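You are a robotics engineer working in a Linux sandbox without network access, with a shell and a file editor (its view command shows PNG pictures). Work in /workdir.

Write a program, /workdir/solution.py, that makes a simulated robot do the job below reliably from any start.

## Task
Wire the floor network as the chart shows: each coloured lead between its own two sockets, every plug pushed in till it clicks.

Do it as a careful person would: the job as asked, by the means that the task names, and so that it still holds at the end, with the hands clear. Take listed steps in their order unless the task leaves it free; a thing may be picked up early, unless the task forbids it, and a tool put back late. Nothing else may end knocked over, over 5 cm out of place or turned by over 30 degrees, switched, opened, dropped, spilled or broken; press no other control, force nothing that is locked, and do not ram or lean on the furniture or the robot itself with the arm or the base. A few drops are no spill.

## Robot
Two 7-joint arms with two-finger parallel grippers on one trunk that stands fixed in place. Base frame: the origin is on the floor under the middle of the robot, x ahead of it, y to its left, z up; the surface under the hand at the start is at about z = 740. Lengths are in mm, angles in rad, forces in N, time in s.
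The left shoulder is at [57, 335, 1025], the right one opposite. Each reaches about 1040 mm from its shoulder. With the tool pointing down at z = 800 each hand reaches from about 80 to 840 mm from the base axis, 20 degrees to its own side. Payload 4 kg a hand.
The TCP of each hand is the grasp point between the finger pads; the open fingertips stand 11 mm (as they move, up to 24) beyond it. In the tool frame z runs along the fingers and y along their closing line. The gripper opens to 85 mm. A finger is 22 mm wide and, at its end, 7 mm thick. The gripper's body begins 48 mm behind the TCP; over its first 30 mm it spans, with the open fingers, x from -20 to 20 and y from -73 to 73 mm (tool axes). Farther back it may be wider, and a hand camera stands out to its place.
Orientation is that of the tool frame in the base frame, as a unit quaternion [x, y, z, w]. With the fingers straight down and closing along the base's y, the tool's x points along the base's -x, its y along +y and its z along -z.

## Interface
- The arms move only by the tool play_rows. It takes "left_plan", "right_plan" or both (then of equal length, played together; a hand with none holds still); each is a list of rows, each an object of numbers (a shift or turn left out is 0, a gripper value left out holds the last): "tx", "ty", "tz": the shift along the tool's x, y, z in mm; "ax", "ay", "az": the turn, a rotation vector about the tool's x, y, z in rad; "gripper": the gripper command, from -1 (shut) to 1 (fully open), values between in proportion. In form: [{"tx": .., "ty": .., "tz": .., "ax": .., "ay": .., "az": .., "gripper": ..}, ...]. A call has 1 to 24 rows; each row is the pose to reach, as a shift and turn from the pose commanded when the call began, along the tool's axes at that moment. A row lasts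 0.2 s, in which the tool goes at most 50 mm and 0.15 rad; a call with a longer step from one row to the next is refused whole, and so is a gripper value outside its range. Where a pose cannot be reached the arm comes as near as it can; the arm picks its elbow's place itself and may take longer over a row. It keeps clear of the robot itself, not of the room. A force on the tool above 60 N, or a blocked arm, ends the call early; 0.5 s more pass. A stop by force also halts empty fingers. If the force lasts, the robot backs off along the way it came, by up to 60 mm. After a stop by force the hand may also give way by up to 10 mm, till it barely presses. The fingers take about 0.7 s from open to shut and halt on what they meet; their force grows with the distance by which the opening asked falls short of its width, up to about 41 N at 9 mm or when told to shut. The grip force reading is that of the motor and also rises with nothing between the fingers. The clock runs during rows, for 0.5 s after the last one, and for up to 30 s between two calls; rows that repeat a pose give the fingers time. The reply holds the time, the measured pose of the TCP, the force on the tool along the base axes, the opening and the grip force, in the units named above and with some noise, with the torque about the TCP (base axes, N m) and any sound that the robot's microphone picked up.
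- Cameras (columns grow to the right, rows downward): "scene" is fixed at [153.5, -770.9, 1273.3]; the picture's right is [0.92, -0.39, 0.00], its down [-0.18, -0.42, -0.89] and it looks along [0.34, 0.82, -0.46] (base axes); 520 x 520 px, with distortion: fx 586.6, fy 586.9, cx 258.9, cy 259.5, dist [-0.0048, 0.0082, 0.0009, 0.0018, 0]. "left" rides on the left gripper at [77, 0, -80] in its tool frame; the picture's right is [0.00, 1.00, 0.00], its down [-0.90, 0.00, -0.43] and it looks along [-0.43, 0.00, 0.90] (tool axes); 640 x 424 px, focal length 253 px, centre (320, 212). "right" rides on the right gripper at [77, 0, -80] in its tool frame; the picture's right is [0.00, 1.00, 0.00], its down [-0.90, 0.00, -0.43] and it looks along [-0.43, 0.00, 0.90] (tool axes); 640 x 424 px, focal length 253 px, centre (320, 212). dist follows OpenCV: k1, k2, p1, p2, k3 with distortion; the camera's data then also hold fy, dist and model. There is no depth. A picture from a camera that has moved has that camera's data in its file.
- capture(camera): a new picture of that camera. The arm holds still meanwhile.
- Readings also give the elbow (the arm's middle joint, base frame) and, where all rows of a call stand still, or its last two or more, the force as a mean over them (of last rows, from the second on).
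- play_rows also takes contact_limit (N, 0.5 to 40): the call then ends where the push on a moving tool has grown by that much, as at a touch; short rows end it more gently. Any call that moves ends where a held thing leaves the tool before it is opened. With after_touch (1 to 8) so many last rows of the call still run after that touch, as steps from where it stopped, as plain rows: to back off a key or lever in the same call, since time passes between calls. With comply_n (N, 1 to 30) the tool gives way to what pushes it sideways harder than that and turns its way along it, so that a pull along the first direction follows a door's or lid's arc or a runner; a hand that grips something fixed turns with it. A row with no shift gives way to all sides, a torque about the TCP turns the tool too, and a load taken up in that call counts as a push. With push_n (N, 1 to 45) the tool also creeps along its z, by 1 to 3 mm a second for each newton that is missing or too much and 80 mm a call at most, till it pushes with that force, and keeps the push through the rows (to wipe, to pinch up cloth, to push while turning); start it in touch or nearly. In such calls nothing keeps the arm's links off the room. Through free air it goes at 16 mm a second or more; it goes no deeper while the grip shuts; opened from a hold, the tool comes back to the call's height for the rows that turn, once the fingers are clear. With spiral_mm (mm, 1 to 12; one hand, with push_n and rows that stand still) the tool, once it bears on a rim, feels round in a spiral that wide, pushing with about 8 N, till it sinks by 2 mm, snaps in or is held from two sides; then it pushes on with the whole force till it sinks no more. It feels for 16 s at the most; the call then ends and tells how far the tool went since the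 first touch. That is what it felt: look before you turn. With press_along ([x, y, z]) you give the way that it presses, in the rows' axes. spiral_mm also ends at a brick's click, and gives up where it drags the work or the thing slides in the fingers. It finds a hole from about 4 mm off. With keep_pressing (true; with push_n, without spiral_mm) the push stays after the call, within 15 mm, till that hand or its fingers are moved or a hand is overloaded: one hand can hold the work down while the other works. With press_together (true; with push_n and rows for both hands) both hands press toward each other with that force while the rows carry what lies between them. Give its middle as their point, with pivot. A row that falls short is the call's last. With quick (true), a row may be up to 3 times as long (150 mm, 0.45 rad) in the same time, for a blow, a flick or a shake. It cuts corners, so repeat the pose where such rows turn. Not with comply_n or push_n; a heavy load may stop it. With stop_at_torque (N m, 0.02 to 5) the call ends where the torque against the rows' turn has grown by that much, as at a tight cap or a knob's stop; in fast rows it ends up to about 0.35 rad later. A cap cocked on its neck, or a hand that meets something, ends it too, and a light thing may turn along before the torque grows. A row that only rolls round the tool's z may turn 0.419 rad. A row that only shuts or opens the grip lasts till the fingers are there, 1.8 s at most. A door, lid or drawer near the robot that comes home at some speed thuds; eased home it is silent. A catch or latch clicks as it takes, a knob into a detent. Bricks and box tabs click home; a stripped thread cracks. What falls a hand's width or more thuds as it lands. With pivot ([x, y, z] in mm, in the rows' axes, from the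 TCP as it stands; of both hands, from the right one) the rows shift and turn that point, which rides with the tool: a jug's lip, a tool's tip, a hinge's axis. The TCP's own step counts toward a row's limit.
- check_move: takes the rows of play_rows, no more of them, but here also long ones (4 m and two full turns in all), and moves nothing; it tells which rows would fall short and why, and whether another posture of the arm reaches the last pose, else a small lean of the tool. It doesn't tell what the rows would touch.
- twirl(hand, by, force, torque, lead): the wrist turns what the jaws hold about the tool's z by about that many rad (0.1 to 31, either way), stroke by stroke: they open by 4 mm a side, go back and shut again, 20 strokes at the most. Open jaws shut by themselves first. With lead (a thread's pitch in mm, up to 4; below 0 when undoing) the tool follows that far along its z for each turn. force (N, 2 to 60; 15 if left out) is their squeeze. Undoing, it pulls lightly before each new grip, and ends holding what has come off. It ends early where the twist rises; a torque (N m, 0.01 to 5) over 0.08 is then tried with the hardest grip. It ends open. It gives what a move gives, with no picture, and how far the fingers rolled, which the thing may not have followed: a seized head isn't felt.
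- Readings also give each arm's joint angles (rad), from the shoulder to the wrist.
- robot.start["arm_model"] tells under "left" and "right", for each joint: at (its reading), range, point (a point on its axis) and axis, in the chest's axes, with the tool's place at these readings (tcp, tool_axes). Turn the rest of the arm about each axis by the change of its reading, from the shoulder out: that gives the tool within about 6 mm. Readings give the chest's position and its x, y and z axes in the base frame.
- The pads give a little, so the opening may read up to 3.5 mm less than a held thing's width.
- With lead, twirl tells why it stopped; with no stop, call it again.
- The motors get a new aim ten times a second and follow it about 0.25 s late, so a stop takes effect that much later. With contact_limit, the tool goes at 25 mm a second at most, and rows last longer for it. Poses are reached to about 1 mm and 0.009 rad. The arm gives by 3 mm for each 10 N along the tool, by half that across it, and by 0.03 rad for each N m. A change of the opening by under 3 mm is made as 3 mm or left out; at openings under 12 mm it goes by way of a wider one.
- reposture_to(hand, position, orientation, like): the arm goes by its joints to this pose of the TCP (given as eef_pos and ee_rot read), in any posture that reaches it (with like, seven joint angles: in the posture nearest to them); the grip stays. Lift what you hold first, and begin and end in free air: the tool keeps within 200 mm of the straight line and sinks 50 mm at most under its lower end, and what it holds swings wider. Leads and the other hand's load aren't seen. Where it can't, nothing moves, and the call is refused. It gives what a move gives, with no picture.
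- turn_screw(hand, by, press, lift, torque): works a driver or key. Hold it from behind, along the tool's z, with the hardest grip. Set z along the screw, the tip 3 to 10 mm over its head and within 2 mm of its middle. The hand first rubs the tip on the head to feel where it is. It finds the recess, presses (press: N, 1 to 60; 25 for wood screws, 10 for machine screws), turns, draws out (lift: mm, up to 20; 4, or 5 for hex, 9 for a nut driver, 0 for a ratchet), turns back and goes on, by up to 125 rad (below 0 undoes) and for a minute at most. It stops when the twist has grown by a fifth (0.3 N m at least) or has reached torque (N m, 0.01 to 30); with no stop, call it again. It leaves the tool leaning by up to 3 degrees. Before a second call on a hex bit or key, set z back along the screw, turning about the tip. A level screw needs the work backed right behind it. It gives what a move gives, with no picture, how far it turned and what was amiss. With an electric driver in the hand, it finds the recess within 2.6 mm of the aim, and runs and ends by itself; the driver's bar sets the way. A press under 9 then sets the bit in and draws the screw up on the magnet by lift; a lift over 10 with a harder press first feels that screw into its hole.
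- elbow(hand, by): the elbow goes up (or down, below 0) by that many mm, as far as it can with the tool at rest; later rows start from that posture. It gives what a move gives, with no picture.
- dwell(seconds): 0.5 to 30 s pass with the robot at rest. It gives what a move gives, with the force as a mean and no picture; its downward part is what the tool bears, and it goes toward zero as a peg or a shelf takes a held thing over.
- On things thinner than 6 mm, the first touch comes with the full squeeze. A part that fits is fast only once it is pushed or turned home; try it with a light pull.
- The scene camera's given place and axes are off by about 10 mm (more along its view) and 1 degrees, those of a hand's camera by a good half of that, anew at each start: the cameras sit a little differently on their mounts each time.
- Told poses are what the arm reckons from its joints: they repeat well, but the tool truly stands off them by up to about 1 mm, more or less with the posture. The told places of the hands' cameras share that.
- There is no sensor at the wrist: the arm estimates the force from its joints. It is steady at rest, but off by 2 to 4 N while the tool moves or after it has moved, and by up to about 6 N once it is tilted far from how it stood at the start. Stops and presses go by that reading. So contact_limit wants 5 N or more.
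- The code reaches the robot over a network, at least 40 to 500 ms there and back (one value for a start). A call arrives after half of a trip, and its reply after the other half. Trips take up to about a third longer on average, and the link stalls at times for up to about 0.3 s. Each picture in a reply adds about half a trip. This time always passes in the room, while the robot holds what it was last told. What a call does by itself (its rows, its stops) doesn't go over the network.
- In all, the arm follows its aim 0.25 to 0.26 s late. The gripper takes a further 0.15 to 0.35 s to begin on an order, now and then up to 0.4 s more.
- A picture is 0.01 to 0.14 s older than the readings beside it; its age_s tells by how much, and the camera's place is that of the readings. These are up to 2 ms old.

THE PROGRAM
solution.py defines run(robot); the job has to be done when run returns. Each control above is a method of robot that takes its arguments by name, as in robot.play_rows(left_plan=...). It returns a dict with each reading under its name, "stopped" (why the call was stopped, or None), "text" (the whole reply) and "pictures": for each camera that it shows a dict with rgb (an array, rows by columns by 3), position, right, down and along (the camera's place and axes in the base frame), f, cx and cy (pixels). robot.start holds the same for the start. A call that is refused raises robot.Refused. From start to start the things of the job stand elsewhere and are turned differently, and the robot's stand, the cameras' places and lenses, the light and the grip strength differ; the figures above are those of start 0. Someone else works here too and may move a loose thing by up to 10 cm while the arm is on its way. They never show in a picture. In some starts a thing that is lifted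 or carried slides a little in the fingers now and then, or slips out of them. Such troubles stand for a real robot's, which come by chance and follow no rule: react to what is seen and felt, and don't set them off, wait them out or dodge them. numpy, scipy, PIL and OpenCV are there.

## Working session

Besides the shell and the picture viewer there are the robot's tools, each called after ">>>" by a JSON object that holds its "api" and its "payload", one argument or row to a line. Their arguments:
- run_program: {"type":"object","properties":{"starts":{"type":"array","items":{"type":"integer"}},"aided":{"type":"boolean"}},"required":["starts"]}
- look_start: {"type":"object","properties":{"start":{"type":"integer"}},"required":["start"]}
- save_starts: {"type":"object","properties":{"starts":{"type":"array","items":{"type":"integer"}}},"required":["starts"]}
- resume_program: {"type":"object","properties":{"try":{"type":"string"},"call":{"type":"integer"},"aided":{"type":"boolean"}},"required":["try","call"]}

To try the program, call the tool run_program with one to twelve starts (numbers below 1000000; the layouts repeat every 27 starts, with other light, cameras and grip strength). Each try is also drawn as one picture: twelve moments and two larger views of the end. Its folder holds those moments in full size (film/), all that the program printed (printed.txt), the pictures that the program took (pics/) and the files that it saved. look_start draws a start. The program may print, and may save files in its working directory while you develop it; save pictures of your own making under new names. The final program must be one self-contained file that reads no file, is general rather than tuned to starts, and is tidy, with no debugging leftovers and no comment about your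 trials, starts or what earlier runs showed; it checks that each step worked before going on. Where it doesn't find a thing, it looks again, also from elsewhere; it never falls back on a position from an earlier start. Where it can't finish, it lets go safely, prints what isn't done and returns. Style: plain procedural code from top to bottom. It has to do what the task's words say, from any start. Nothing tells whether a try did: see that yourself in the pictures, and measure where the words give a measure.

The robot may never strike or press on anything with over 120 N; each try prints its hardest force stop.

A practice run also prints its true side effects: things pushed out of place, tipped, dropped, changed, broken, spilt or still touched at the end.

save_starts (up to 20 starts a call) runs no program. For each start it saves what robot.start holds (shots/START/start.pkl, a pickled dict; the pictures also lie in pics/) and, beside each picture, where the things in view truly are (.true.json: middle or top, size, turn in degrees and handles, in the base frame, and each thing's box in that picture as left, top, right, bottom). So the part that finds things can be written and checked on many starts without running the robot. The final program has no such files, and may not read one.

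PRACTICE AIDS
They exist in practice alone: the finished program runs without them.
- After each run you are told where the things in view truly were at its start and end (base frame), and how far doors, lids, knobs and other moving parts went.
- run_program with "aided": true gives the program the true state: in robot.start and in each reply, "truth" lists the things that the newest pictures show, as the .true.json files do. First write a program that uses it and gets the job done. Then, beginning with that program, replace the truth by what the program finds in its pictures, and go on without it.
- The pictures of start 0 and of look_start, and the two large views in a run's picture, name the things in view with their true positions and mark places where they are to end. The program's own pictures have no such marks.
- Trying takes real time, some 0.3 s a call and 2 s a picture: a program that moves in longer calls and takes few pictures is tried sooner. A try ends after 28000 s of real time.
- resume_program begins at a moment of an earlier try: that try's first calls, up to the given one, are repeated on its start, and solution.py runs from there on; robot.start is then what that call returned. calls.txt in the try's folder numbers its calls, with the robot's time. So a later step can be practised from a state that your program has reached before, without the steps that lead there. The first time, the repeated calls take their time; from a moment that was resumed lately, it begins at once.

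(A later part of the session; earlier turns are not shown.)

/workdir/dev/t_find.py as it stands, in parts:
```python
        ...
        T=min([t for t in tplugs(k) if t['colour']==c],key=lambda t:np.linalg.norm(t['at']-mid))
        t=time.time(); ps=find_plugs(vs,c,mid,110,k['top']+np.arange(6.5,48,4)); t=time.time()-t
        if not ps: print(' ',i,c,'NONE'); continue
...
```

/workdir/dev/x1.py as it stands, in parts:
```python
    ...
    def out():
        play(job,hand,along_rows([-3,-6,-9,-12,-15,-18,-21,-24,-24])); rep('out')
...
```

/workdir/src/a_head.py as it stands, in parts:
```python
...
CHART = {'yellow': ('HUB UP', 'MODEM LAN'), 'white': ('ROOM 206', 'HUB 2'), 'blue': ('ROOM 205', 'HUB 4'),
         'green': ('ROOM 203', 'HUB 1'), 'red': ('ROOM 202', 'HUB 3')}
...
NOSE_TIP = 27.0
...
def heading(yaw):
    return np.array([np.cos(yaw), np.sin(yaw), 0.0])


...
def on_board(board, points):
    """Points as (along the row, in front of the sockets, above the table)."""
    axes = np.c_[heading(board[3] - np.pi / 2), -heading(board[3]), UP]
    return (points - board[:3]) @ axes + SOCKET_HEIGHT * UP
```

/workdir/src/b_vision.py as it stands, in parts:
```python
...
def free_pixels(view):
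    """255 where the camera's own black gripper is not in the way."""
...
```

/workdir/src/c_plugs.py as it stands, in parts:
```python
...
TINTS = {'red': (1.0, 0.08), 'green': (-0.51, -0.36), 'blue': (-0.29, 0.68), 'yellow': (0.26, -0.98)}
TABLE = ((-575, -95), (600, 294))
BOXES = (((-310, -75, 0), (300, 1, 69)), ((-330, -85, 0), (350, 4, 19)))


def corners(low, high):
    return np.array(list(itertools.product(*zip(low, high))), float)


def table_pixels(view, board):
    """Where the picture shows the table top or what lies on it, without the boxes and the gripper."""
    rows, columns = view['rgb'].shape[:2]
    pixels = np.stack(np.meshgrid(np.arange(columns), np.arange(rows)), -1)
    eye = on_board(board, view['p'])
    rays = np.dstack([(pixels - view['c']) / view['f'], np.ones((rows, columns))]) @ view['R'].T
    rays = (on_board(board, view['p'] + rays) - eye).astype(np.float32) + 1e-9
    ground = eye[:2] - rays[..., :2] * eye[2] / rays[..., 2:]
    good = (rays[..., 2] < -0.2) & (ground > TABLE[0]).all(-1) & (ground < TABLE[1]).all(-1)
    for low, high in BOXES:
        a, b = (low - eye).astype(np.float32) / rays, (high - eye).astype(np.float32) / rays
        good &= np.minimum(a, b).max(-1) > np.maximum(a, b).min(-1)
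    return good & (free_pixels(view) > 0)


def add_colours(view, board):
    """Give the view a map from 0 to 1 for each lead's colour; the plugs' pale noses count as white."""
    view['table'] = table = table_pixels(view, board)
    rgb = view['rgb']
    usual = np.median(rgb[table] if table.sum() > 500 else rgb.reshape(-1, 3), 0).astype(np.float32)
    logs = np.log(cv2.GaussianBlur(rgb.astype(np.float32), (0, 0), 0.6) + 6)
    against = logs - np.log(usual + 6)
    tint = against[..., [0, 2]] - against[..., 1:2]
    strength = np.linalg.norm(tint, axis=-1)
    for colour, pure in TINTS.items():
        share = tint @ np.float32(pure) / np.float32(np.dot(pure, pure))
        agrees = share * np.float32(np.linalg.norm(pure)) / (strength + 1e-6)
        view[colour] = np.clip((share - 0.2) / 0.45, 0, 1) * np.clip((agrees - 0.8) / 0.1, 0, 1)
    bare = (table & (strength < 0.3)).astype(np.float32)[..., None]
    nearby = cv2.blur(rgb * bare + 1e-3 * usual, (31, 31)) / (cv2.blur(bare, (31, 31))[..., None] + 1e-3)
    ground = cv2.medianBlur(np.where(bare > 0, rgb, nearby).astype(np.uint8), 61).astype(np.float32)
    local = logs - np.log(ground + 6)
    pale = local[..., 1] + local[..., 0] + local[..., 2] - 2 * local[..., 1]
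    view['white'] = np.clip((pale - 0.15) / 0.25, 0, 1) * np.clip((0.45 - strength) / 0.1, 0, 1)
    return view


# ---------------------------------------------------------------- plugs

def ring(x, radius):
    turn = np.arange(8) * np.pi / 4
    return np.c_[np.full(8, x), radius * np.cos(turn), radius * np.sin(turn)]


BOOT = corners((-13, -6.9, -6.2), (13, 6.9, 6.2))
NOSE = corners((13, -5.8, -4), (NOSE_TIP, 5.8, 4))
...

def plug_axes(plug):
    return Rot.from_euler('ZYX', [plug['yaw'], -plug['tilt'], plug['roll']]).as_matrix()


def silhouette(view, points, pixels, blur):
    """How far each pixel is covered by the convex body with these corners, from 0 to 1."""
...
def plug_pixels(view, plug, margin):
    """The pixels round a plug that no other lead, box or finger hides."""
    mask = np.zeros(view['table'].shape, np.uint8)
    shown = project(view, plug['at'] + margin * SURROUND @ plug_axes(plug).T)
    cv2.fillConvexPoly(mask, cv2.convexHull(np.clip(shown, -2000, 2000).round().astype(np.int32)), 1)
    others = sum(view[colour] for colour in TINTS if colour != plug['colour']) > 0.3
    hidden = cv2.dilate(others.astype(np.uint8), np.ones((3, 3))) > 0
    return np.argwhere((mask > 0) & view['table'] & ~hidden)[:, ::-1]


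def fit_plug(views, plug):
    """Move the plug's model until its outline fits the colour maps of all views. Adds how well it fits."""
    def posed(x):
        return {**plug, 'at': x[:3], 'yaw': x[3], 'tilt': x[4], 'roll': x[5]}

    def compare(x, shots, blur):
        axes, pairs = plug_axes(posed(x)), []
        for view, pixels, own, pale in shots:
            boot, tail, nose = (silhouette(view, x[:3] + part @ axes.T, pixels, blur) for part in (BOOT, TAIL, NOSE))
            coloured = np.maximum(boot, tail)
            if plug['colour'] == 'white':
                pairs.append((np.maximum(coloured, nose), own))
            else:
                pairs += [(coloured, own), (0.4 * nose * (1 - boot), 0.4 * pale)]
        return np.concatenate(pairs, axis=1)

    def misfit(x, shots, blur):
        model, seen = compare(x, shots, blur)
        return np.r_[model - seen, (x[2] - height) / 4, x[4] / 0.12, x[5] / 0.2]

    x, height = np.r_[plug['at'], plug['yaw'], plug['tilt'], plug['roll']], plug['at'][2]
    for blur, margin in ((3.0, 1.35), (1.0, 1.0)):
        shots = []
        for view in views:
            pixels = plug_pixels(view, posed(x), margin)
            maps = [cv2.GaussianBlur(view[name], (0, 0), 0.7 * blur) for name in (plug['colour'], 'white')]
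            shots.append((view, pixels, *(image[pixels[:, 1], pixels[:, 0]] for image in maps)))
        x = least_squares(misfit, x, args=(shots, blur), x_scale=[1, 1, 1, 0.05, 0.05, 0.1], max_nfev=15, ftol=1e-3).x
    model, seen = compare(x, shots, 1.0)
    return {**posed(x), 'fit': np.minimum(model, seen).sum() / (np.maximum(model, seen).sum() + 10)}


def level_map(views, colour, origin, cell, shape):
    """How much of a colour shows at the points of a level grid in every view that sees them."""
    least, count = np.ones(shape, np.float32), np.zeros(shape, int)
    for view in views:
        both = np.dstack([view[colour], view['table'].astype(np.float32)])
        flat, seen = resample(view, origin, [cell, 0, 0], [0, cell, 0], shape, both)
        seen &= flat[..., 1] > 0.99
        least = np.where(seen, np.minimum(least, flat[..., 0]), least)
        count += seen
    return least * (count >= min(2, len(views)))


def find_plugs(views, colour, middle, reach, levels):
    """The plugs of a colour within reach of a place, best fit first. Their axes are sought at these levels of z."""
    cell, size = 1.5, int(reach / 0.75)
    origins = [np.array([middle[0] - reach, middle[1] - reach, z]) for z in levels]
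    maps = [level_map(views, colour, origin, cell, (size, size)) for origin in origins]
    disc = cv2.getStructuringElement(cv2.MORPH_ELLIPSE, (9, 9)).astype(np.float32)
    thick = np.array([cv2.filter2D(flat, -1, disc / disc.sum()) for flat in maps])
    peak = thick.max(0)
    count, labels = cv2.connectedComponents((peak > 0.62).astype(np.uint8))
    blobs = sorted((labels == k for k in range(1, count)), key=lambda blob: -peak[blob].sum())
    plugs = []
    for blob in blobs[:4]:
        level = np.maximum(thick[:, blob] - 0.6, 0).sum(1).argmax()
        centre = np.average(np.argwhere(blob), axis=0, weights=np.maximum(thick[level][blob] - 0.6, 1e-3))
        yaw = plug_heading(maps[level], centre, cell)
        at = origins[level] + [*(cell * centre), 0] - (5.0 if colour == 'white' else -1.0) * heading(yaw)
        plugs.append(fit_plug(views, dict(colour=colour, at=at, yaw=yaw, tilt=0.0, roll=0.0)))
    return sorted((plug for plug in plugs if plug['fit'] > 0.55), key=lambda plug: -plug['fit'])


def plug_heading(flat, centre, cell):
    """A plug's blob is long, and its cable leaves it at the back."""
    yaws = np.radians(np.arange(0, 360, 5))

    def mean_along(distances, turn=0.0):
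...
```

View /workdir/view/g.png

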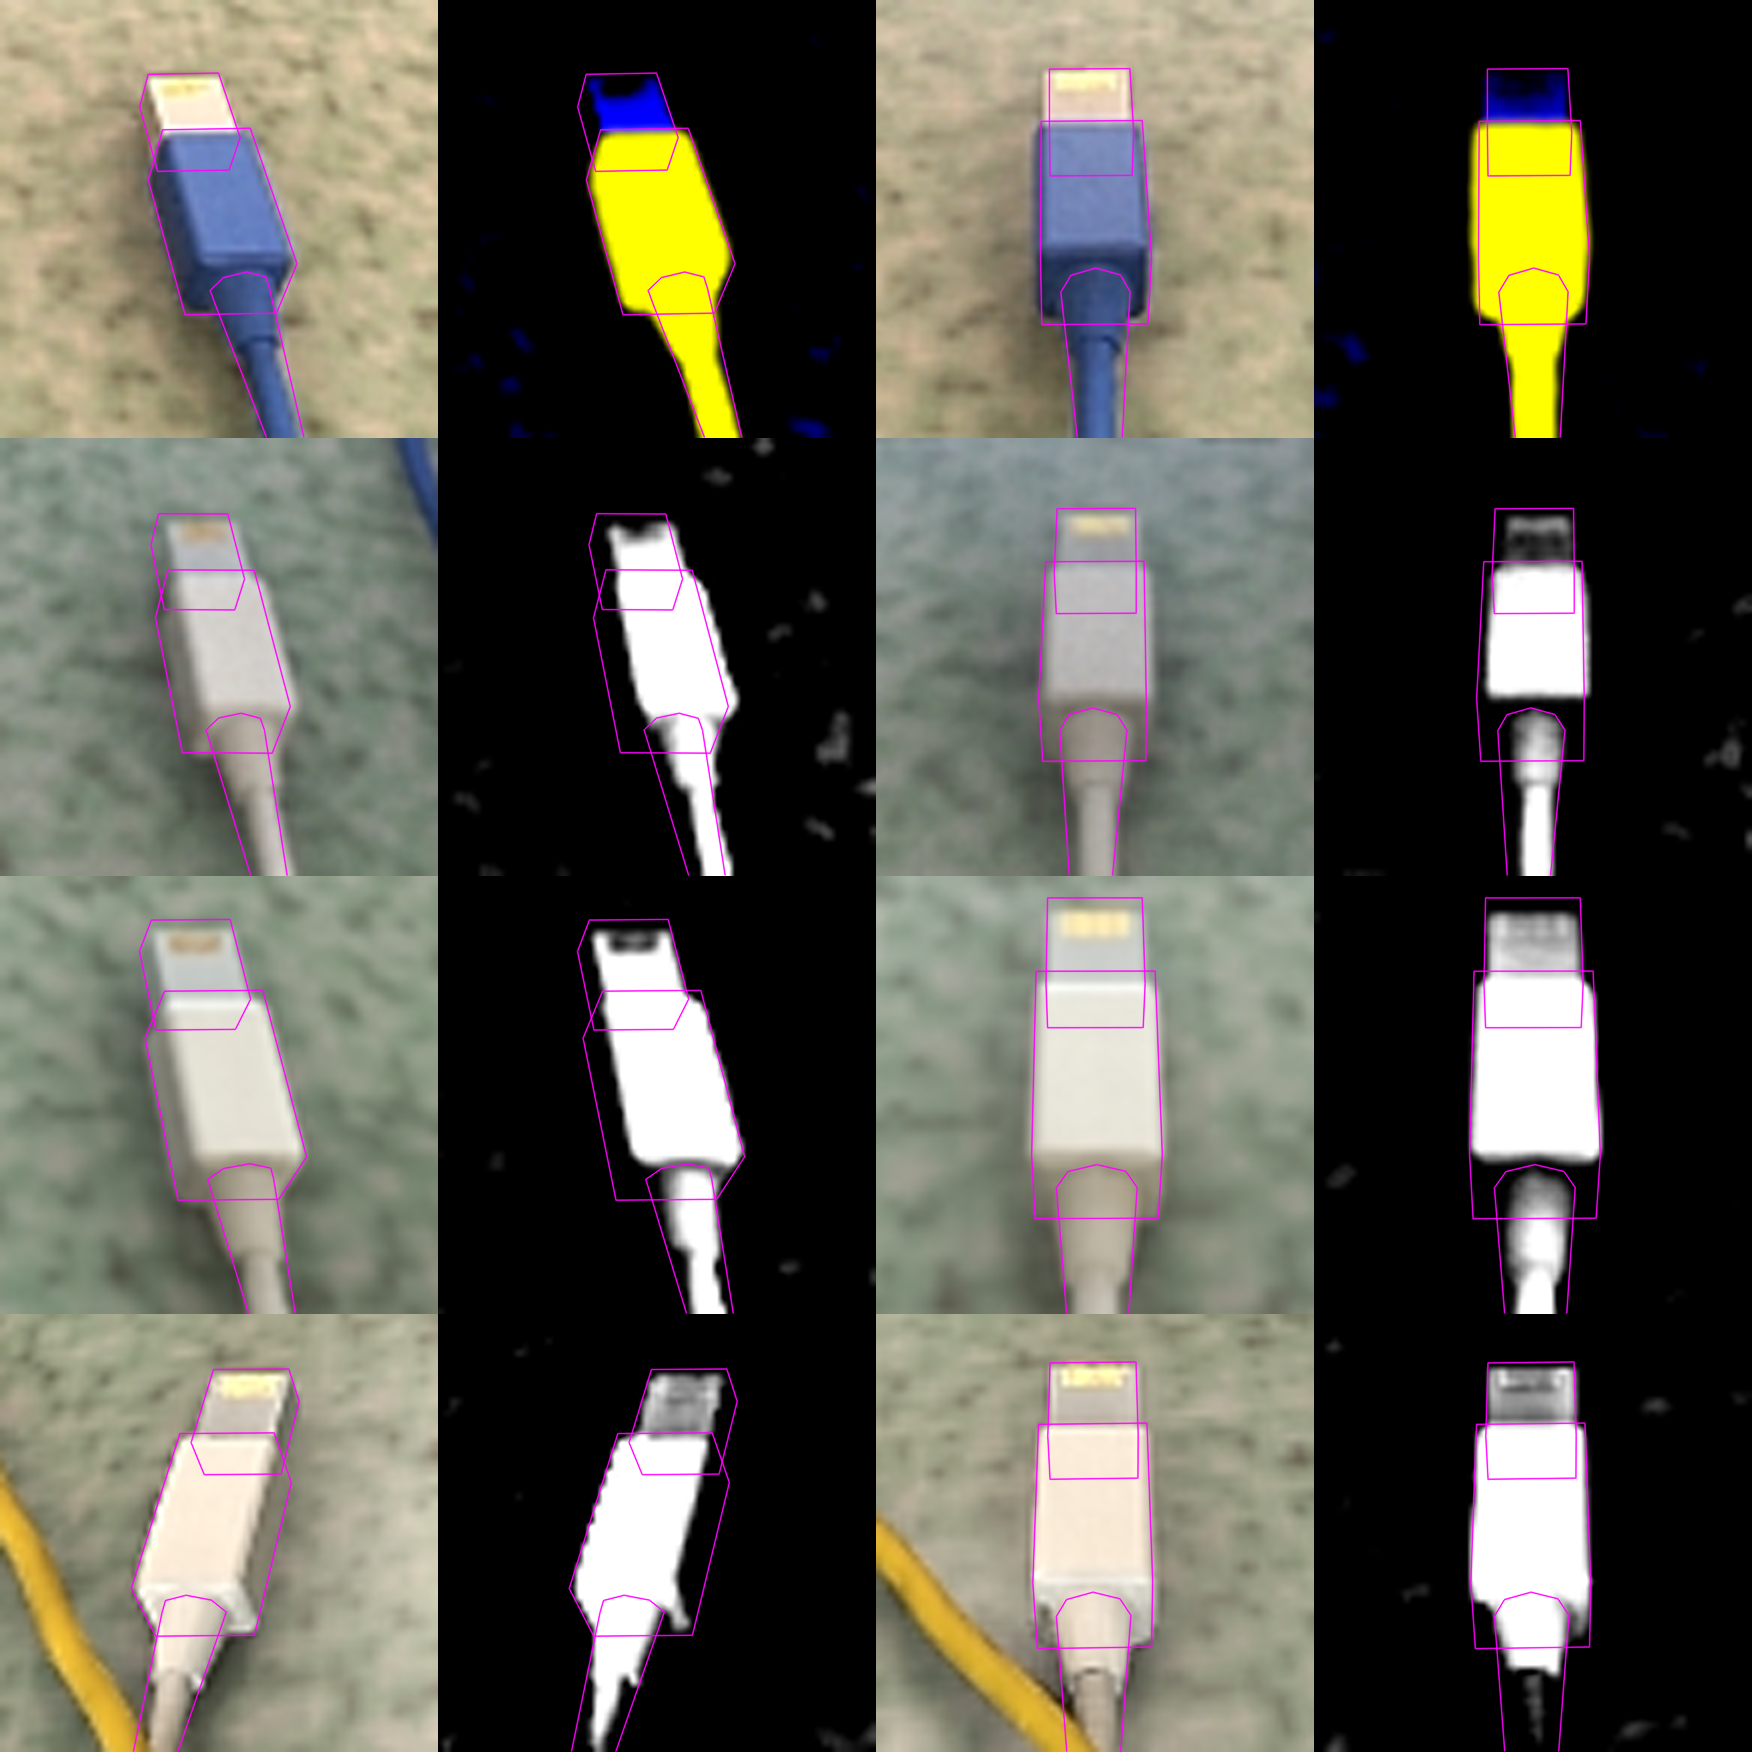

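```bash
cd /workdir && python - <<'EOF'
s=open('src/c_plugs.py').read()
a=s.index('def table_pixels'); b=s.index('def add_colours')
s=s[:a]+'''def backdrop(view, board):
    """Where the picture shows the table top, and where the boxes, or things before them; the gripper is left out."""
    rows, columns = view['rgb'].shape[:2]
    pixels = np.stack(np.meshgrid(np.arange(columns), np.arange(rows)), -1)
    eye = on_board(board, view['p'])
    rays = np.dstack([(pixels - view['c']) / view['f'], np.ones((rows, columns))]) @ view['R'].T
    rays = (on_board(board, view['p'] + rays) - eye).astype(np.float32) + 1e-9

    def distance_to(low, high):
        a, b = (low - eye).astype(np.float32) / rays, (high - eye).astype(np.float32) / rays
        enter, leave = np.minimum(a, b).max(-1), np.maximum(a, b).min(-1)
        return np.where((enter <= leave) & (leave > 0), enter, np.inf)

    table, boxes, plank = (distance_to(*block) for block in (TABLE, BOXES, PLANK))
    free = free_pixels(view) > 0
    return free & (table < np.minimum(boxes, plank)), free & (boxes < plank)


'''+s[b:]
s=s.replace('''TABLE = ((-575, -95), (600, 294))
BOXES = (((-310, -75, 0), (300, 1, 69)), ((-330, -85, 0), (350, 4, 19)))
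''','''
# Lowest and highest corners in the board's frame.
TABLE = ((-575, -95, -1), (600, 294, 0))
BOXES = ((-310, -75, 0), (300, 1, 69))
PLANK = ((-330, -85, 0), (350, 4, 20))
''')
s=s.replace('''    view['table'] = table = table_pixels(view, board)
''','''    table, boxes = backdrop(view, board)
    view['valid'] = {colour: table if colour == 'white' else table | boxes for colour in CHART}
''')
a=s.index('BOOT = corners'); b=s.index('def plug_axes')
s=s[:a]+'''BOOT = np.vstack([corners(-half, half) for half in np.array([12.2, 6.2, 5.7]) + 0.8 * np.eye(3)])
BOOT_TOP = corners((-12.3, -6.4, 6.0), (12.6, 6.4, 6.1))
NOSE = corners((13, -5.8, -4), (NOSE_TIP, 5.8, 4))
NOSE_TOP = corners((13, -5.4, 3.9), (22, 5.4, 4))
CONE = np.vstack([ring(-13, 4.6), ring(-23, 3.3)])
CABLE = np.vstack([ring(-23, 3.3), ring(-45, 9)])
SURROUND = np.vstack([corners((-17, -11, -9), (NOSE_TIP + 4, 11, 9)), ring(-26, 7)])


'''+s[b:]
s=s.replace("mask = np.zeros(view['table'].shape, np.uint8)","mask = np.zeros(view['white'].shape, np.uint8)").replace("(mask > 0) & view['table'] & ~hidden","(mask > 0) & view['valid'][plug['colour']] & ~hidden")
a=s.index('    def compare(x, shots'); b=s.index('    def misfit(x, shots')
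s=s[:a]+'''    def compare(x, shots, blur):
        """For each pixel: how much colour it must show, how much it may show, and how much it does."""
        axes, bounds = plug_axes(posed(x)), []
        for view, pixels, own, pale in shots:
            def cover(*parts):
                return np.max([silhouette(view, x[:3] + part @ axes.T, pixels, blur) for part in parts], 0)

            if plug['colour'] == 'white':
                bounds.append((cover(BOOT_TOP, NOSE_TOP), cover(BOOT, NOSE, CONE, CABLE), own))
            else:
                body = cover(BOOT, CONE)
                bounds.append((body, np.maximum(body, cover(CABLE)), own))
                bounds.append(0.4 * np.array([cover(NOSE_TOP) * (1 - body), cover(NOSE), pale]))
        return np.concatenate(bounds, axis=1)

'''+s[b:]
s=s.replace('''        model, seen = compare(x, shots, blur)
        return np.r_[model - seen,''','''        must, may, seen = compare(x, shots, blur)
        return np.r_[np.clip(seen, must, may) - seen,''')
s=s.replace('''    model, seen = compare(x, shots, 1.0)
    return {**posed(x), 'fit': np.minimum(model, seen).sum() / (np.maximum(model, seen).sum() + 10)}''','''    must, may, seen = compare(x, shots, 1.0)
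    return {**posed(x), 'fit': 1 - (np.abs(np.clip(seen, must, may) - seen).sum() + 5) / (must.sum() + 5)}''')
s=s.replace("view['table'].astype(np.float32)])","view['valid'][colour].astype(np.float32)])")
a=s.index("        at = origins[level]"); b=s.index("    return sorted((plug for")
s=s[:a]+'''        at = origins[level] + [*(cell * centre), 0]
        if colour == 'white':
            at[2] = max(at[2] - 5, min(levels))
            guesses = [(at - 4 * heading(turned), turned) for turned in (yaw, yaw + np.pi)]
        else:
            guesses = [(at + heading(turned), turned) for turned in (yaw, yaw + np.pi)]
        fits = [fit_plug(views, dict(colour=colour, at=at, yaw=yaw, tilt=0.0, roll=0.0)) for at, yaw in guesses]
        plugs.append(fits[1] if fits[1]['fit'] > fits[0]['fit'] + 0.03 else fits[0])
'''+s[b:]
s=s.replace("        plugs.append(fits[1]","        DBG.append([round(float(f['fit']), 2) for f in fits])  #DEV\n        plugs.append(fits[1]").replace("# ---------------------------------------------------------------- plugs","DBG = []  #DEV\n# ---------------------------------------------------------------- plugs")
open('src/c_plugs.py','w').write(s)
EOF
sed -i 's/fit {\[round(float(q\[.fit.\]),2) for q in ps\]}/fit {DBG}/; s/t=time.time(); ps=/DBG.clear(); t=time.time(); ps=/' dev/t_find.py; python dev/t_find.py 010_start0 010_start1 010_start5 010_start12
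```

```text
010_start0
  11 yellow err [-1.   0.8  0.6] yaw -1.8 tilt -2.6/0 roll -2 h 6.4 fit [[0.91, 0.51]] 0.6s
  16 white  err [-88.3  76.7   0.8] yaw 9.0 tilt 0.2/0 roll 1 h 6.6 fit [[0.88, 0.67], [0.96, 0.84]] 2.7s
  20 blue   err [-0.6  0.3  0.8] yaw -0.6 tilt -2.0/0 roll -1 h 6.7 fit [[0.95, 0.56]] 0.5s
  24 green  err [1.  0.  0.5] yaw -3.6 tilt -10.5/0 roll -3 h 6.4 fit [[0.84, 0.69]] 0.5s
  28 red    err [0.  0.7 0.5] yaw -1.1 tilt -2.9/0 roll -1 h 6.3 fit [[0.94, 0.57]] 0.5s
  31 red    err [-0.6  1.4  0.5] yaw -0.6 tilt -3.0/0 roll -1 h 6.4 fit [[0.94, 0.56]] 0.6s
  35 green  err [-2.7 -0.2  0.7] yaw 1.0 tilt -2.3/0 roll 2 h 6.5 fit [[0.93, 0.58]] 0.6s
  39 white  err [-1.5  0.6  0.8] yaw -0.1 tilt -0.7/0 roll -1 h 6.6 fit [[0.98, 0.92]] 0.8s
  43 red    err [-2.4 -0.3  1. ] yaw -0.5 tilt 0.3/0 roll -1 h 6.8 fit [[0.94, 0.57]] 0.5s
  47 blue   err [-2.2  0.2  0.7] yaw 0.6 tilt 1.4/0 roll 1 h 6.5 fit [[0.94, 0.56]] 0.7s
  52 yellow err [ 4.6 -0.1  1.7] yaw 178.4 tilt 17.2/-10 roll -0 h 9.5 fit [[0.78, 0.7]] 0.9s
010_start1
  11 yellow err [-1.4 -0.9 -0.9] yaw -0.8 tilt -5.2/0 roll -0 h 5.3 fit [[0.85, 0.51]] 0.8s
  15 white  err [-3.2 -1.5  1. ] yaw -0.3 tilt -7.6/0 roll -4 h 7.2 fit [[0.92, 0.76]] 0.6s
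  19 blue   err [-1.3 -0.7  0.6] yaw -1.2 tilt -0.6/0 roll -3 h 6.8 fit [[0.95, 0.51]] 0.6s
  23 green  err [-2.4 -0.9  0.2] yaw -0.5 tilt -2.8/0 roll -4 h 6.4 fit [[0.9, 0.54]] 0.6s
  27 red    err [-2.4 -0.1  0.7] yaw 0.3 tilt -0.0/0 roll 0 h 6.9 fit [[0.93, 0.53]] 0.5s
  32 green  err [-3.   1.2  0.1] yaw 0.6 tilt -2.7/0 roll 6 h 6.3 fit [[0.93, 0.58]] 0.7s
  37 white  err [-3.1  1.   1.5] yaw -0.5 tilt 0.1/0 roll -1 h 7.7 fit [[0.98, 0.8]] 0.9s
  41 red    err [-2.7 -1.   0.4] yaw 1.3 tilt 0.8/0 roll 4 h 6.6 fit [[0.9, 0.42]] 0.8s
  45 blue   err [-3.2  0.5  2. ] yaw 0.2 tilt -0.5/1 roll -2 h 8.2 fit [[0.94, 0.58]] 0.5s
  50 yellow err [ 39.1 -40.8   6.4] yaw -31.0 tilt 1.9/4 roll -18 h 40.6 fit [[0.88, 0.76], [0.64, 0.54], [-0.66, 0.05], [-0.56, -0.75]] 2.0s
  53 yellow err [ 41.1 -40.1  11. ] yaw -27.1 tilt 6.0/0 roll -24 h 41.2 fit [[0.9, 0.77], [0.64, 0.56], [0.59, 0.63], [-1.08, -0.61]] 1.6s
010_start5
  11 yellow err [-1.  -0.4 -2.2] yaw -1.7 tilt -7.9/-2 roll -2 h 4.7 fit [[0.8, 0.41]] 1.4s
  16 white  err [-1.4 -0.3  0.1] yaw 0.0 tilt -4.2/0 roll -2 h 7.0 fit [[0.98, 0.8]] 0.7s
  20 blue   err [-2.2 -0.4  0.1] yaw -1.4 tilt -2.8/0 roll -4 h 6.9 fit [[0.95, 0.57]] 0.7s
  25 green  err [-0.5  0.1 -1.6] yaw -1.9 tilt -7.0/0 roll -1 h 5.2 fit [[0.86, 0.49]] 0.9s
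  29 red    err [-0.3 -0.7 -1.6] yaw -1.6 tilt -6.2/0 roll -2 h 5.2 fit [[0.82, 0.5]] 1.7s
  33 white  err [-3.6 -0.8 -0.2] yaw -5.0 tilt -0.3/0 roll 1 h 6.6 fit [[0.97, 0.22]] 1.1s
  36 red    err [-2.8  0.  -0.2] yaw 0.6 tilt 0.9/0 roll 6 h 6.7 fit [[0.95, 0.57]] 0.6s
  40 blue   err [-2.9  0.1  0.6] yaw -1.1 tilt 1.1/0 roll 2 h 7.4 fit [[0.93, 0.57]] 0.6s
  44 yellow err [-2.   0.1 -0.9] yaw 1.7 tilt -3.0/0 roll 4 h 6.0 fit [[0.92, 0.61]] 0.5s
010_start12
  11 yellow err [-2.1 -0.9 -0.5] yaw -0.9 tilt -2.0/0 roll -1 h 5.8 fit [[0.9, 0.49]] 0.7s
  16 white  err [-3.9 -1.8  2.1] yaw -0.7 tilt -1.0/0 roll -3 h 8.4 fit [[0.98, 0.78], [-0.08, 0.8]] 3.6s
  21 blue   err [-2.4 -1.   1. ] yaw 0.4 tilt 0.5/2 roll -18 h 21.3 fit [[0.92, 0.51]] 0.7s
  26 green  err [-1.9  0.  -0.6] yaw -0.6 tilt -2.2/0 roll -4 h 5.7 fit [[0.92, 0.56]] 0.5s
  30 red    err [-1.5 -0.7 -0.6] yaw -1.4 tilt -4.0/0 roll -3 h 5.7 fit [[0.92, 0.55]] 0.7s
  34 green  err [-1.5 -0.4  0.8] yaw -0.0 tilt -0.6/0 roll 1 h 7.1 fit [[0.94, 0.56]] 0.5s
  38 white  err [-1.6  0.3  0. ] yaw -0.1 tilt -1.2/0 roll 5 h 6.3 fit [[0.89, 0.94]] 0.8s
  42 red    err [-2.3 -0.3  1.5] yaw -0.6 tilt 0.9/0 roll 3 h 7.8 fit [[0.93, 0.58]] 1.0s
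  46 blue   err [-1.1 -0.6  0.8] yaw -0.0 tilt 2.1/0 roll 2 h 7.1 fit [[0.94, 0.49]] 0.7s
  51 yellow err [-2.3  0.8  5.2] yaw -141.2 tilt -12.0/-33 roll -10 h 22.5 fit [[0.9, 0.53], [0.81, -0.73]] 1.2s
  54 yellow err [-1.1  0.9  3.3] yaw -130.4 tilt -1.9/-32 roll -7 h 20.6 fit [[0.91, 0.55]] 0.7s
```

```bash
cd /workdir && ls && ls src dev runs && wc -l src/* dev/* && cat src/a_head.py src/b_vision.py
```

```text
dev
pics
runs
shots
solution.py
src
start0
view
dev:
aided1.py
base.py
calib0.py
e1.py
e2.py
e3.py
e4.py
e5.py
e6.py
e7.py
kin.py
lg.sh
lib.py
meas.py
meas2.py
show.py
t_board.py
t_cal.py
t_cls.py
t_col.py
t_crop.py
t_ext.py
t_find.py
t_fine.py
t_kin.py
t_ovl.py
vis.py
x1.py

runs:
003_start0
004_start0
005_start0
006_start0
007_start0
008_start1
008_start12
008_start13
008_start14
008_start17
008_start19
008_start2
008_start23
008_start25
008_start3
008_start5
008_start7
009_start1
009_start2
010_start0
010_start1
010_start12
010_start5
011_start1

src:
a_head.py
b_vision.py
c_plugs.py
d_motion.py
e_plan.py
z_dev.py
   56 src/a_head.py
  161 src/b_vision.py
  186 src/c_plugs.py
  125 src/d_motion.py
  105 src/e_plan.py
   17 src/z_dev.py
  134 dev/aided1.py
   54 dev/base.py
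   67 dev/calib0.py
   26 dev/e1.py
   14 dev/e2.py
   29 dev/e3.py
   22 dev/e4.py
   24 dev/e5.py
   14 dev/e6.py
   30 dev/e7.py
   36 dev/kin.py
    2 dev/lg.sh
   25 dev/lib.py
   27 dev/meas.py
   17 dev/meas2.py
   16 dev/show.py
   15 dev/t_board.py
   11 dev/t_cal.py
   14 dev/t_cls.py
   26 dev/t_col.py
   16 dev/t_crop.py
   13 dev/t_ext.py
   16 dev/t_find.py
   14 dev/t_fine.py
   32 dev/t_kin.py
   19 dev/t_ovl.py
  146 dev/vis.py
   31 dev/x1.py
 1540 total
"""Wire the floor network: plug each coloured lead into the two sockets that the chart names.

Lengths are in mm, angles in rad, forces in N, all in the robot's base frame unless said otherwise.
"""
import itertools

import cv2
import numpy as np
from scipy.optimize import least_squares
from scipy.spatial.transform import Rotation as Rot

UP = np.array([0.0, 0.0, 1.0])
SIDE = {'left': 1, 'right': -1}

# The sockets lie in one row; this is each one's place along it, growing to the right.
SOCKETS = {**{f'ROOM {201 + i}': -278.0 + 32 * i for i in range(6)},
           **{f'HUB {name}': -32.0 + 32 * i for i, name in enumerate(['1', '2', '3', '4', '5', 'UP'])},
           'MODEM LAN': 238.0, 'MODEM LINE': 270.0}
SOCKET_HEIGHT = 42.0
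CHART = {'yellow': ('HUB UP', 'MODEM LAN'), 'white': ('ROOM 206', 'HUB 2'), 'blue': ('ROOM 205', 'HUB 4'),
         'green': ('ROOM 203', 'HUB 1'), 'red': ('ROOM 202', 'HUB 3')}

# A plug is placed by the middle of its coloured boot.
BOOT_WIDTH = 14.0
AXIS_HEIGHT = 6.5
NOSE_TIP = 27.0

FINGER_TIP = 23.5
GRASP_OPENING = 23.0
CARRY_HEIGHT = 82.0
STAND_OFF = 16.0


def heading(yaw):
    return np.array([np.cos(yaw), np.sin(yaw), 0.0])


def wrap(angle):
    return (angle + np.pi) % (2 * np.pi) - np.pi


def tool_rot(yaw, pitch=0.0, roll=0.0):
    """Fingers down and leaning forward by pitch, the camera behind them, the whole rolled about the heading."""
    return Rot.from_euler('ZXY', [yaw, roll, -pitch]).as_matrix() * [-1, 1, -1]


def socket_place(board, along):
    """The board is (x, y, z, yaw): the origin of the socket row and the heading into the sockets."""
    return board[:3] + np.multiply.outer(along, heading(board[3] - np.pi / 2))


def on_board(board, points):
    """Points as (along the row, in front of the sockets, above the table)."""
    axes = np.c_[heading(board[3] - np.pi / 2), -heading(board[3]), UP]
    return (points - board[:3]) @ axes + SOCKET_HEIGHT * UP


# ---------------------------------------------------------------- cameras

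def make_view(picture, mount):
    """A picture with its camera's pose, corrected by the mount's shift and turn."""
    u, _, vt = np.linalg.svd(np.c_[picture['right'], picture['down'], picture['along']])
    axes = u @ vt
    return dict(rgb=picture['rgb'], f=picture['f'], c=np.array([picture['cx'], picture['cy']]) - 0.5,
                p=np.asarray(picture['position'], float) + axes @ mount[:3],
                R=axes @ Rot.from_rotvec(mount[3:]).as_matrix())


def project(view, points):
    q = (points - view['p']) @ view['R']
    return q[..., :2] / np.maximum(q[..., 2:], 1.0) * view['f'] + view['c']


def on_plane(view, pixels, z):
    rays = np.concatenate([(pixels - view['c']) / view['f'], np.ones(pixels.shape[:-1] + (1,))], -1) @ view['R'].T
    return view['p'] + rays * ((z - view['p'][2]) / rays[..., 2:])


def free_pixels(view):
    """255 where the camera's own black gripper is not in the way."""
    if 'free' not in view:
        light = cv2.GaussianBlur(view['rgb'].max(-1), (0, 0), 1.0)
        dark = cv2.morphologyEx((light < 0.45 * np.median(light)).astype(np.uint8), cv2.MORPH_OPEN, np.ones((3, 3)))
        labels = cv2.connectedComponents(dark)[1]
        own = np.isin(labels, np.setdiff1d(labels[-3:], [0]))
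        own[:235] = False
        view['free'] = np.where(cv2.dilate(own.astype(np.uint8), np.ones((13, 13))) > 0, 0, 255).astype(np.uint8)
    return view['free']


def resample(view, origin, row_step, column_step, shape, image=None):
    """A flat map whose [i, j] shows the point origin + i row_step + j column_step, and where that was seen."""
    lens = np.array([[view['f'], 0, view['c'][0]], [0, view['f'], view['c'][1]], [0, 0, 1]])
    warp = lens @ view['R'].T @ np.c_[column_step, row_step, np.asarray(origin) - view['p']]
    flags = cv2.INTER_LINEAR | cv2.WARP_INVERSE_MAP
    flat = cv2.warpPerspective(view['rgb'] if image is None else image, warp, shape[::-1], flags=flags)
    seen = cv2.warpPerspective(free_pixels(view), warp, shape[::-1], flags=flags) == 255
    ahead = np.add.outer(warp[2, 1] * np.arange(shape[0]), warp[2, 0] * np.arange(shape[1])) + warp[2, 2] > 0
    return flat, seen & ahead


def best_match(score, least):
    """How far the peak of a square score map lies from its middle, or None if it is weak or on the rim."""
    i, j = np.unravel_index(score.argmax(), score.shape)
    reach = len(score) // 2
    if score[i, j] < least or max(abs(i - reach), abs(j - reach)) == reach:
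        return None
    before, after = score[[i - 1, i], [j, j - 1]], score[[i + 1, i], [j, j + 1]]
    return [i - reach, j - reach] + 0.5 * (before - after) / (before + after - 2 * score[i, j] - 1e-9)


def table_grain(view, origin, half):
    """The fine pattern of the table top at 1 mm a pixel, and where a patch of it is free of other things."""
    flat, seen = resample(view, origin, [1, 0, 0], [0, 1, 0], (620, 700))
    logs = np.log(flat.astype(np.float32) + 8)
    grey = logs.mean(-1)
    tint = cv2.GaussianBlur(logs - grey[..., None], (0, 0), 1.5)
    plain = np.abs(tint - np.median(tint[seen], 0)).max(-1) < 0.15
    grain = cv2.GaussianBlur(grey, (0, 0), 0.8) - cv2.GaussianBlur(grey, (0, 0), 5)
    good = (seen & plain & (np.abs(grain) < 0.4)).astype(np.uint8)
    return grain, cv2.erode(good, np.ones((2 * half + 1, 2 * half + 1))) > 0


def calibrate(pictures, middle):
    """The camera's mount and the table's height with which the table's pattern agrees between the pictures.

    Also gives the misfit that remains, in mm.
    """
    guess, half = np.r_[np.zeros(6), 740.0], 12
    for search in (24, 5, 3):
        views = [make_view(picture, guess[:6]) for picture in pictures]
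        origin = np.array([middle[0] - 310, middle[1] - 350, guess[6]])
        maps = [table_grain(view, origin, half) for view in views]
        pairs, wide = [], half + search
        for i, j in itertools.combinations(range(len(views)), 2):
            found = []
            for a, b in np.argwhere((maps[i][1] & maps[j][1])[40:-40:18, 40:-40:18]) * 18 + 40:
                patch = maps[i][0][a - half:a + half + 1, b - half:b + half + 1]
                region = maps[j][0][a - wide:a + wide + 1, b - wide:b + wide + 1]
                shift = best_match(cv2.matchTemplate(region, patch, cv2.TM_CCOEFF_NORMED), 0.65)
                if shift is not None:
                    found.append([[a, b, 0], [a + shift[0], b + shift[1], 0]])
            if found:
                found = np.array(found) + origin
                pairs.append((i, j, project(views[i], found[:, 0]), project(views[j], found[:, 1])))
        if len(pairs) < len(views):
            return guess[:6], guess[6], np.inf

        def misfit(x):
            trial = [make_view(picture, x[:6]) for picture in pictures]
            return np.concatenate([(on_plane(trial[i], a, x[6]) - on_plane(trial[j], b, x[6]))[:, :2].ravel()
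                                   for i, j, a, b in pairs])

        fit = least_squares(misfit, guess, loss='cauchy', f_scale=2.0 if search > 10 else 0.5, x_scale='jac')
        guess = fit.x
    return guess[:6], guess[6], np.median(np.abs(fit.fun))


# ---------------------------------------------------------------- the socket row

def rough_board(views, top):
    """The place and heading at which a comb of dark socket mouths fits the pictures best."""
    cell, size = 2.0, 800
    origin = np.array([600 - size * cell / 2, -size * cell / 2, top + SOCKET_HEIGHT])
    total, count = np.zeros((2, size, size), np.float32)
    for view in views:
        light = np.log(cv2.GaussianBlur(view['rgb'].max(-1).astype(np.float32), (0, 0), 0.7) + 8)
        pits = np.minimum(cv2.morphologyEx(light, cv2.MORPH_BLACKHAT, np.ones((1, 25))), 0.8)
        flat, seen = resample(view, origin, [cell, 0, 0], [0, cell, 0], (size, size), pits)
        total += flat * seen
        count += seen
    dark = total / (count + 0.5)
    gap = np.abs(np.add.outer(np.arange(-294, 300, cell), list(SOCKETS.values())))
    comb = np.tile((2.0 * (gap < 8) - (gap < 16)).sum(1), (4, 1)).astype(np.float32)
    best, board = -np.inf, None
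    for degrees in np.arange(-35, 35, 0.5):
        turn = cv2.getRotationMatrix2D((size / 2, size / 2), degrees, 1)
        turned = cv2.warpAffine(dark, turn, (size, size), flags=cv2.INTER_LINEAR | cv2.WARP_INVERSE_MAP)
        _, score, _, (j, i) = cv2.minMaxLoc(cv2.matchTemplate(turned, comb, cv2.TM_CCORR))
        if score > best:
            column, row = turn @ [j + 294 / cell, i + 1.5, 1]
            best, board = score, np.r_[origin + [row * cell, column * cell, 0], np.radians(degrees)]
    return board


def socket_pixel(view, board, along, search):
    """Where the dark mouth of an empty socket shows in the view, or None."""
    cell, centre, right = 0.5, socket_place(board, along), heading(board[3] - np.pi / 2)
    ray = centre - view['p']
    if ray @ heading(board[3]) < 0.4 * np.linalg.norm(ray):
        return None
    i, j = np.mgrid[-14:15, -20:21] * cell
    mouth = cv2.GaussianBlur(((np.abs(i) < 4.8) & (np.abs(j) < 6.6)).astype(np.float32), (0, 0), 1.5)
    reach = int(search / cell)
    corner = centre + cell * ((14 + reach) * UP - (20 + reach) * right)
    patch, seen = resample(view, corner, -cell * UP, cell * right, (29 + 2 * reach, 41 + 2 * reach))
    if not seen.all():
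        return None
    shift = best_match(cv2.matchTemplate(-patch.max(-1).astype(np.float32), mouth, cv2.TM_CCOEFF_NORMED), 0.7)
    return None if shift is None else project(view, centre + cell * (shift[1] * right - shift[0] * UP))


def fine_board(views, board, sway):
    """The board fitted to the single socket mouths, and how many were seen. It may differ by about sway."""
    start = board
    for search in (6.0, 3.0):
        sights = [(view, along, socket_pixel(view, board, along, search))
                  for view in views for along in SOCKETS.values()]
        sights = [sight for sight in sights if sight[2] is not None]

        def misfit(trial):
            errors = [project(view, socket_place(trial, along)) - pixel for view, along, pixel in sights]
            return np.concatenate(errors + [0.5 * (trial - start) / sway * [1, 1, 1, 300]])

        board = least_squares(misfit, board, loss='soft_l1', f_scale=0.5, x_scale=[1, 1, 1, 0.003]).x
    return board, len(sights)
```

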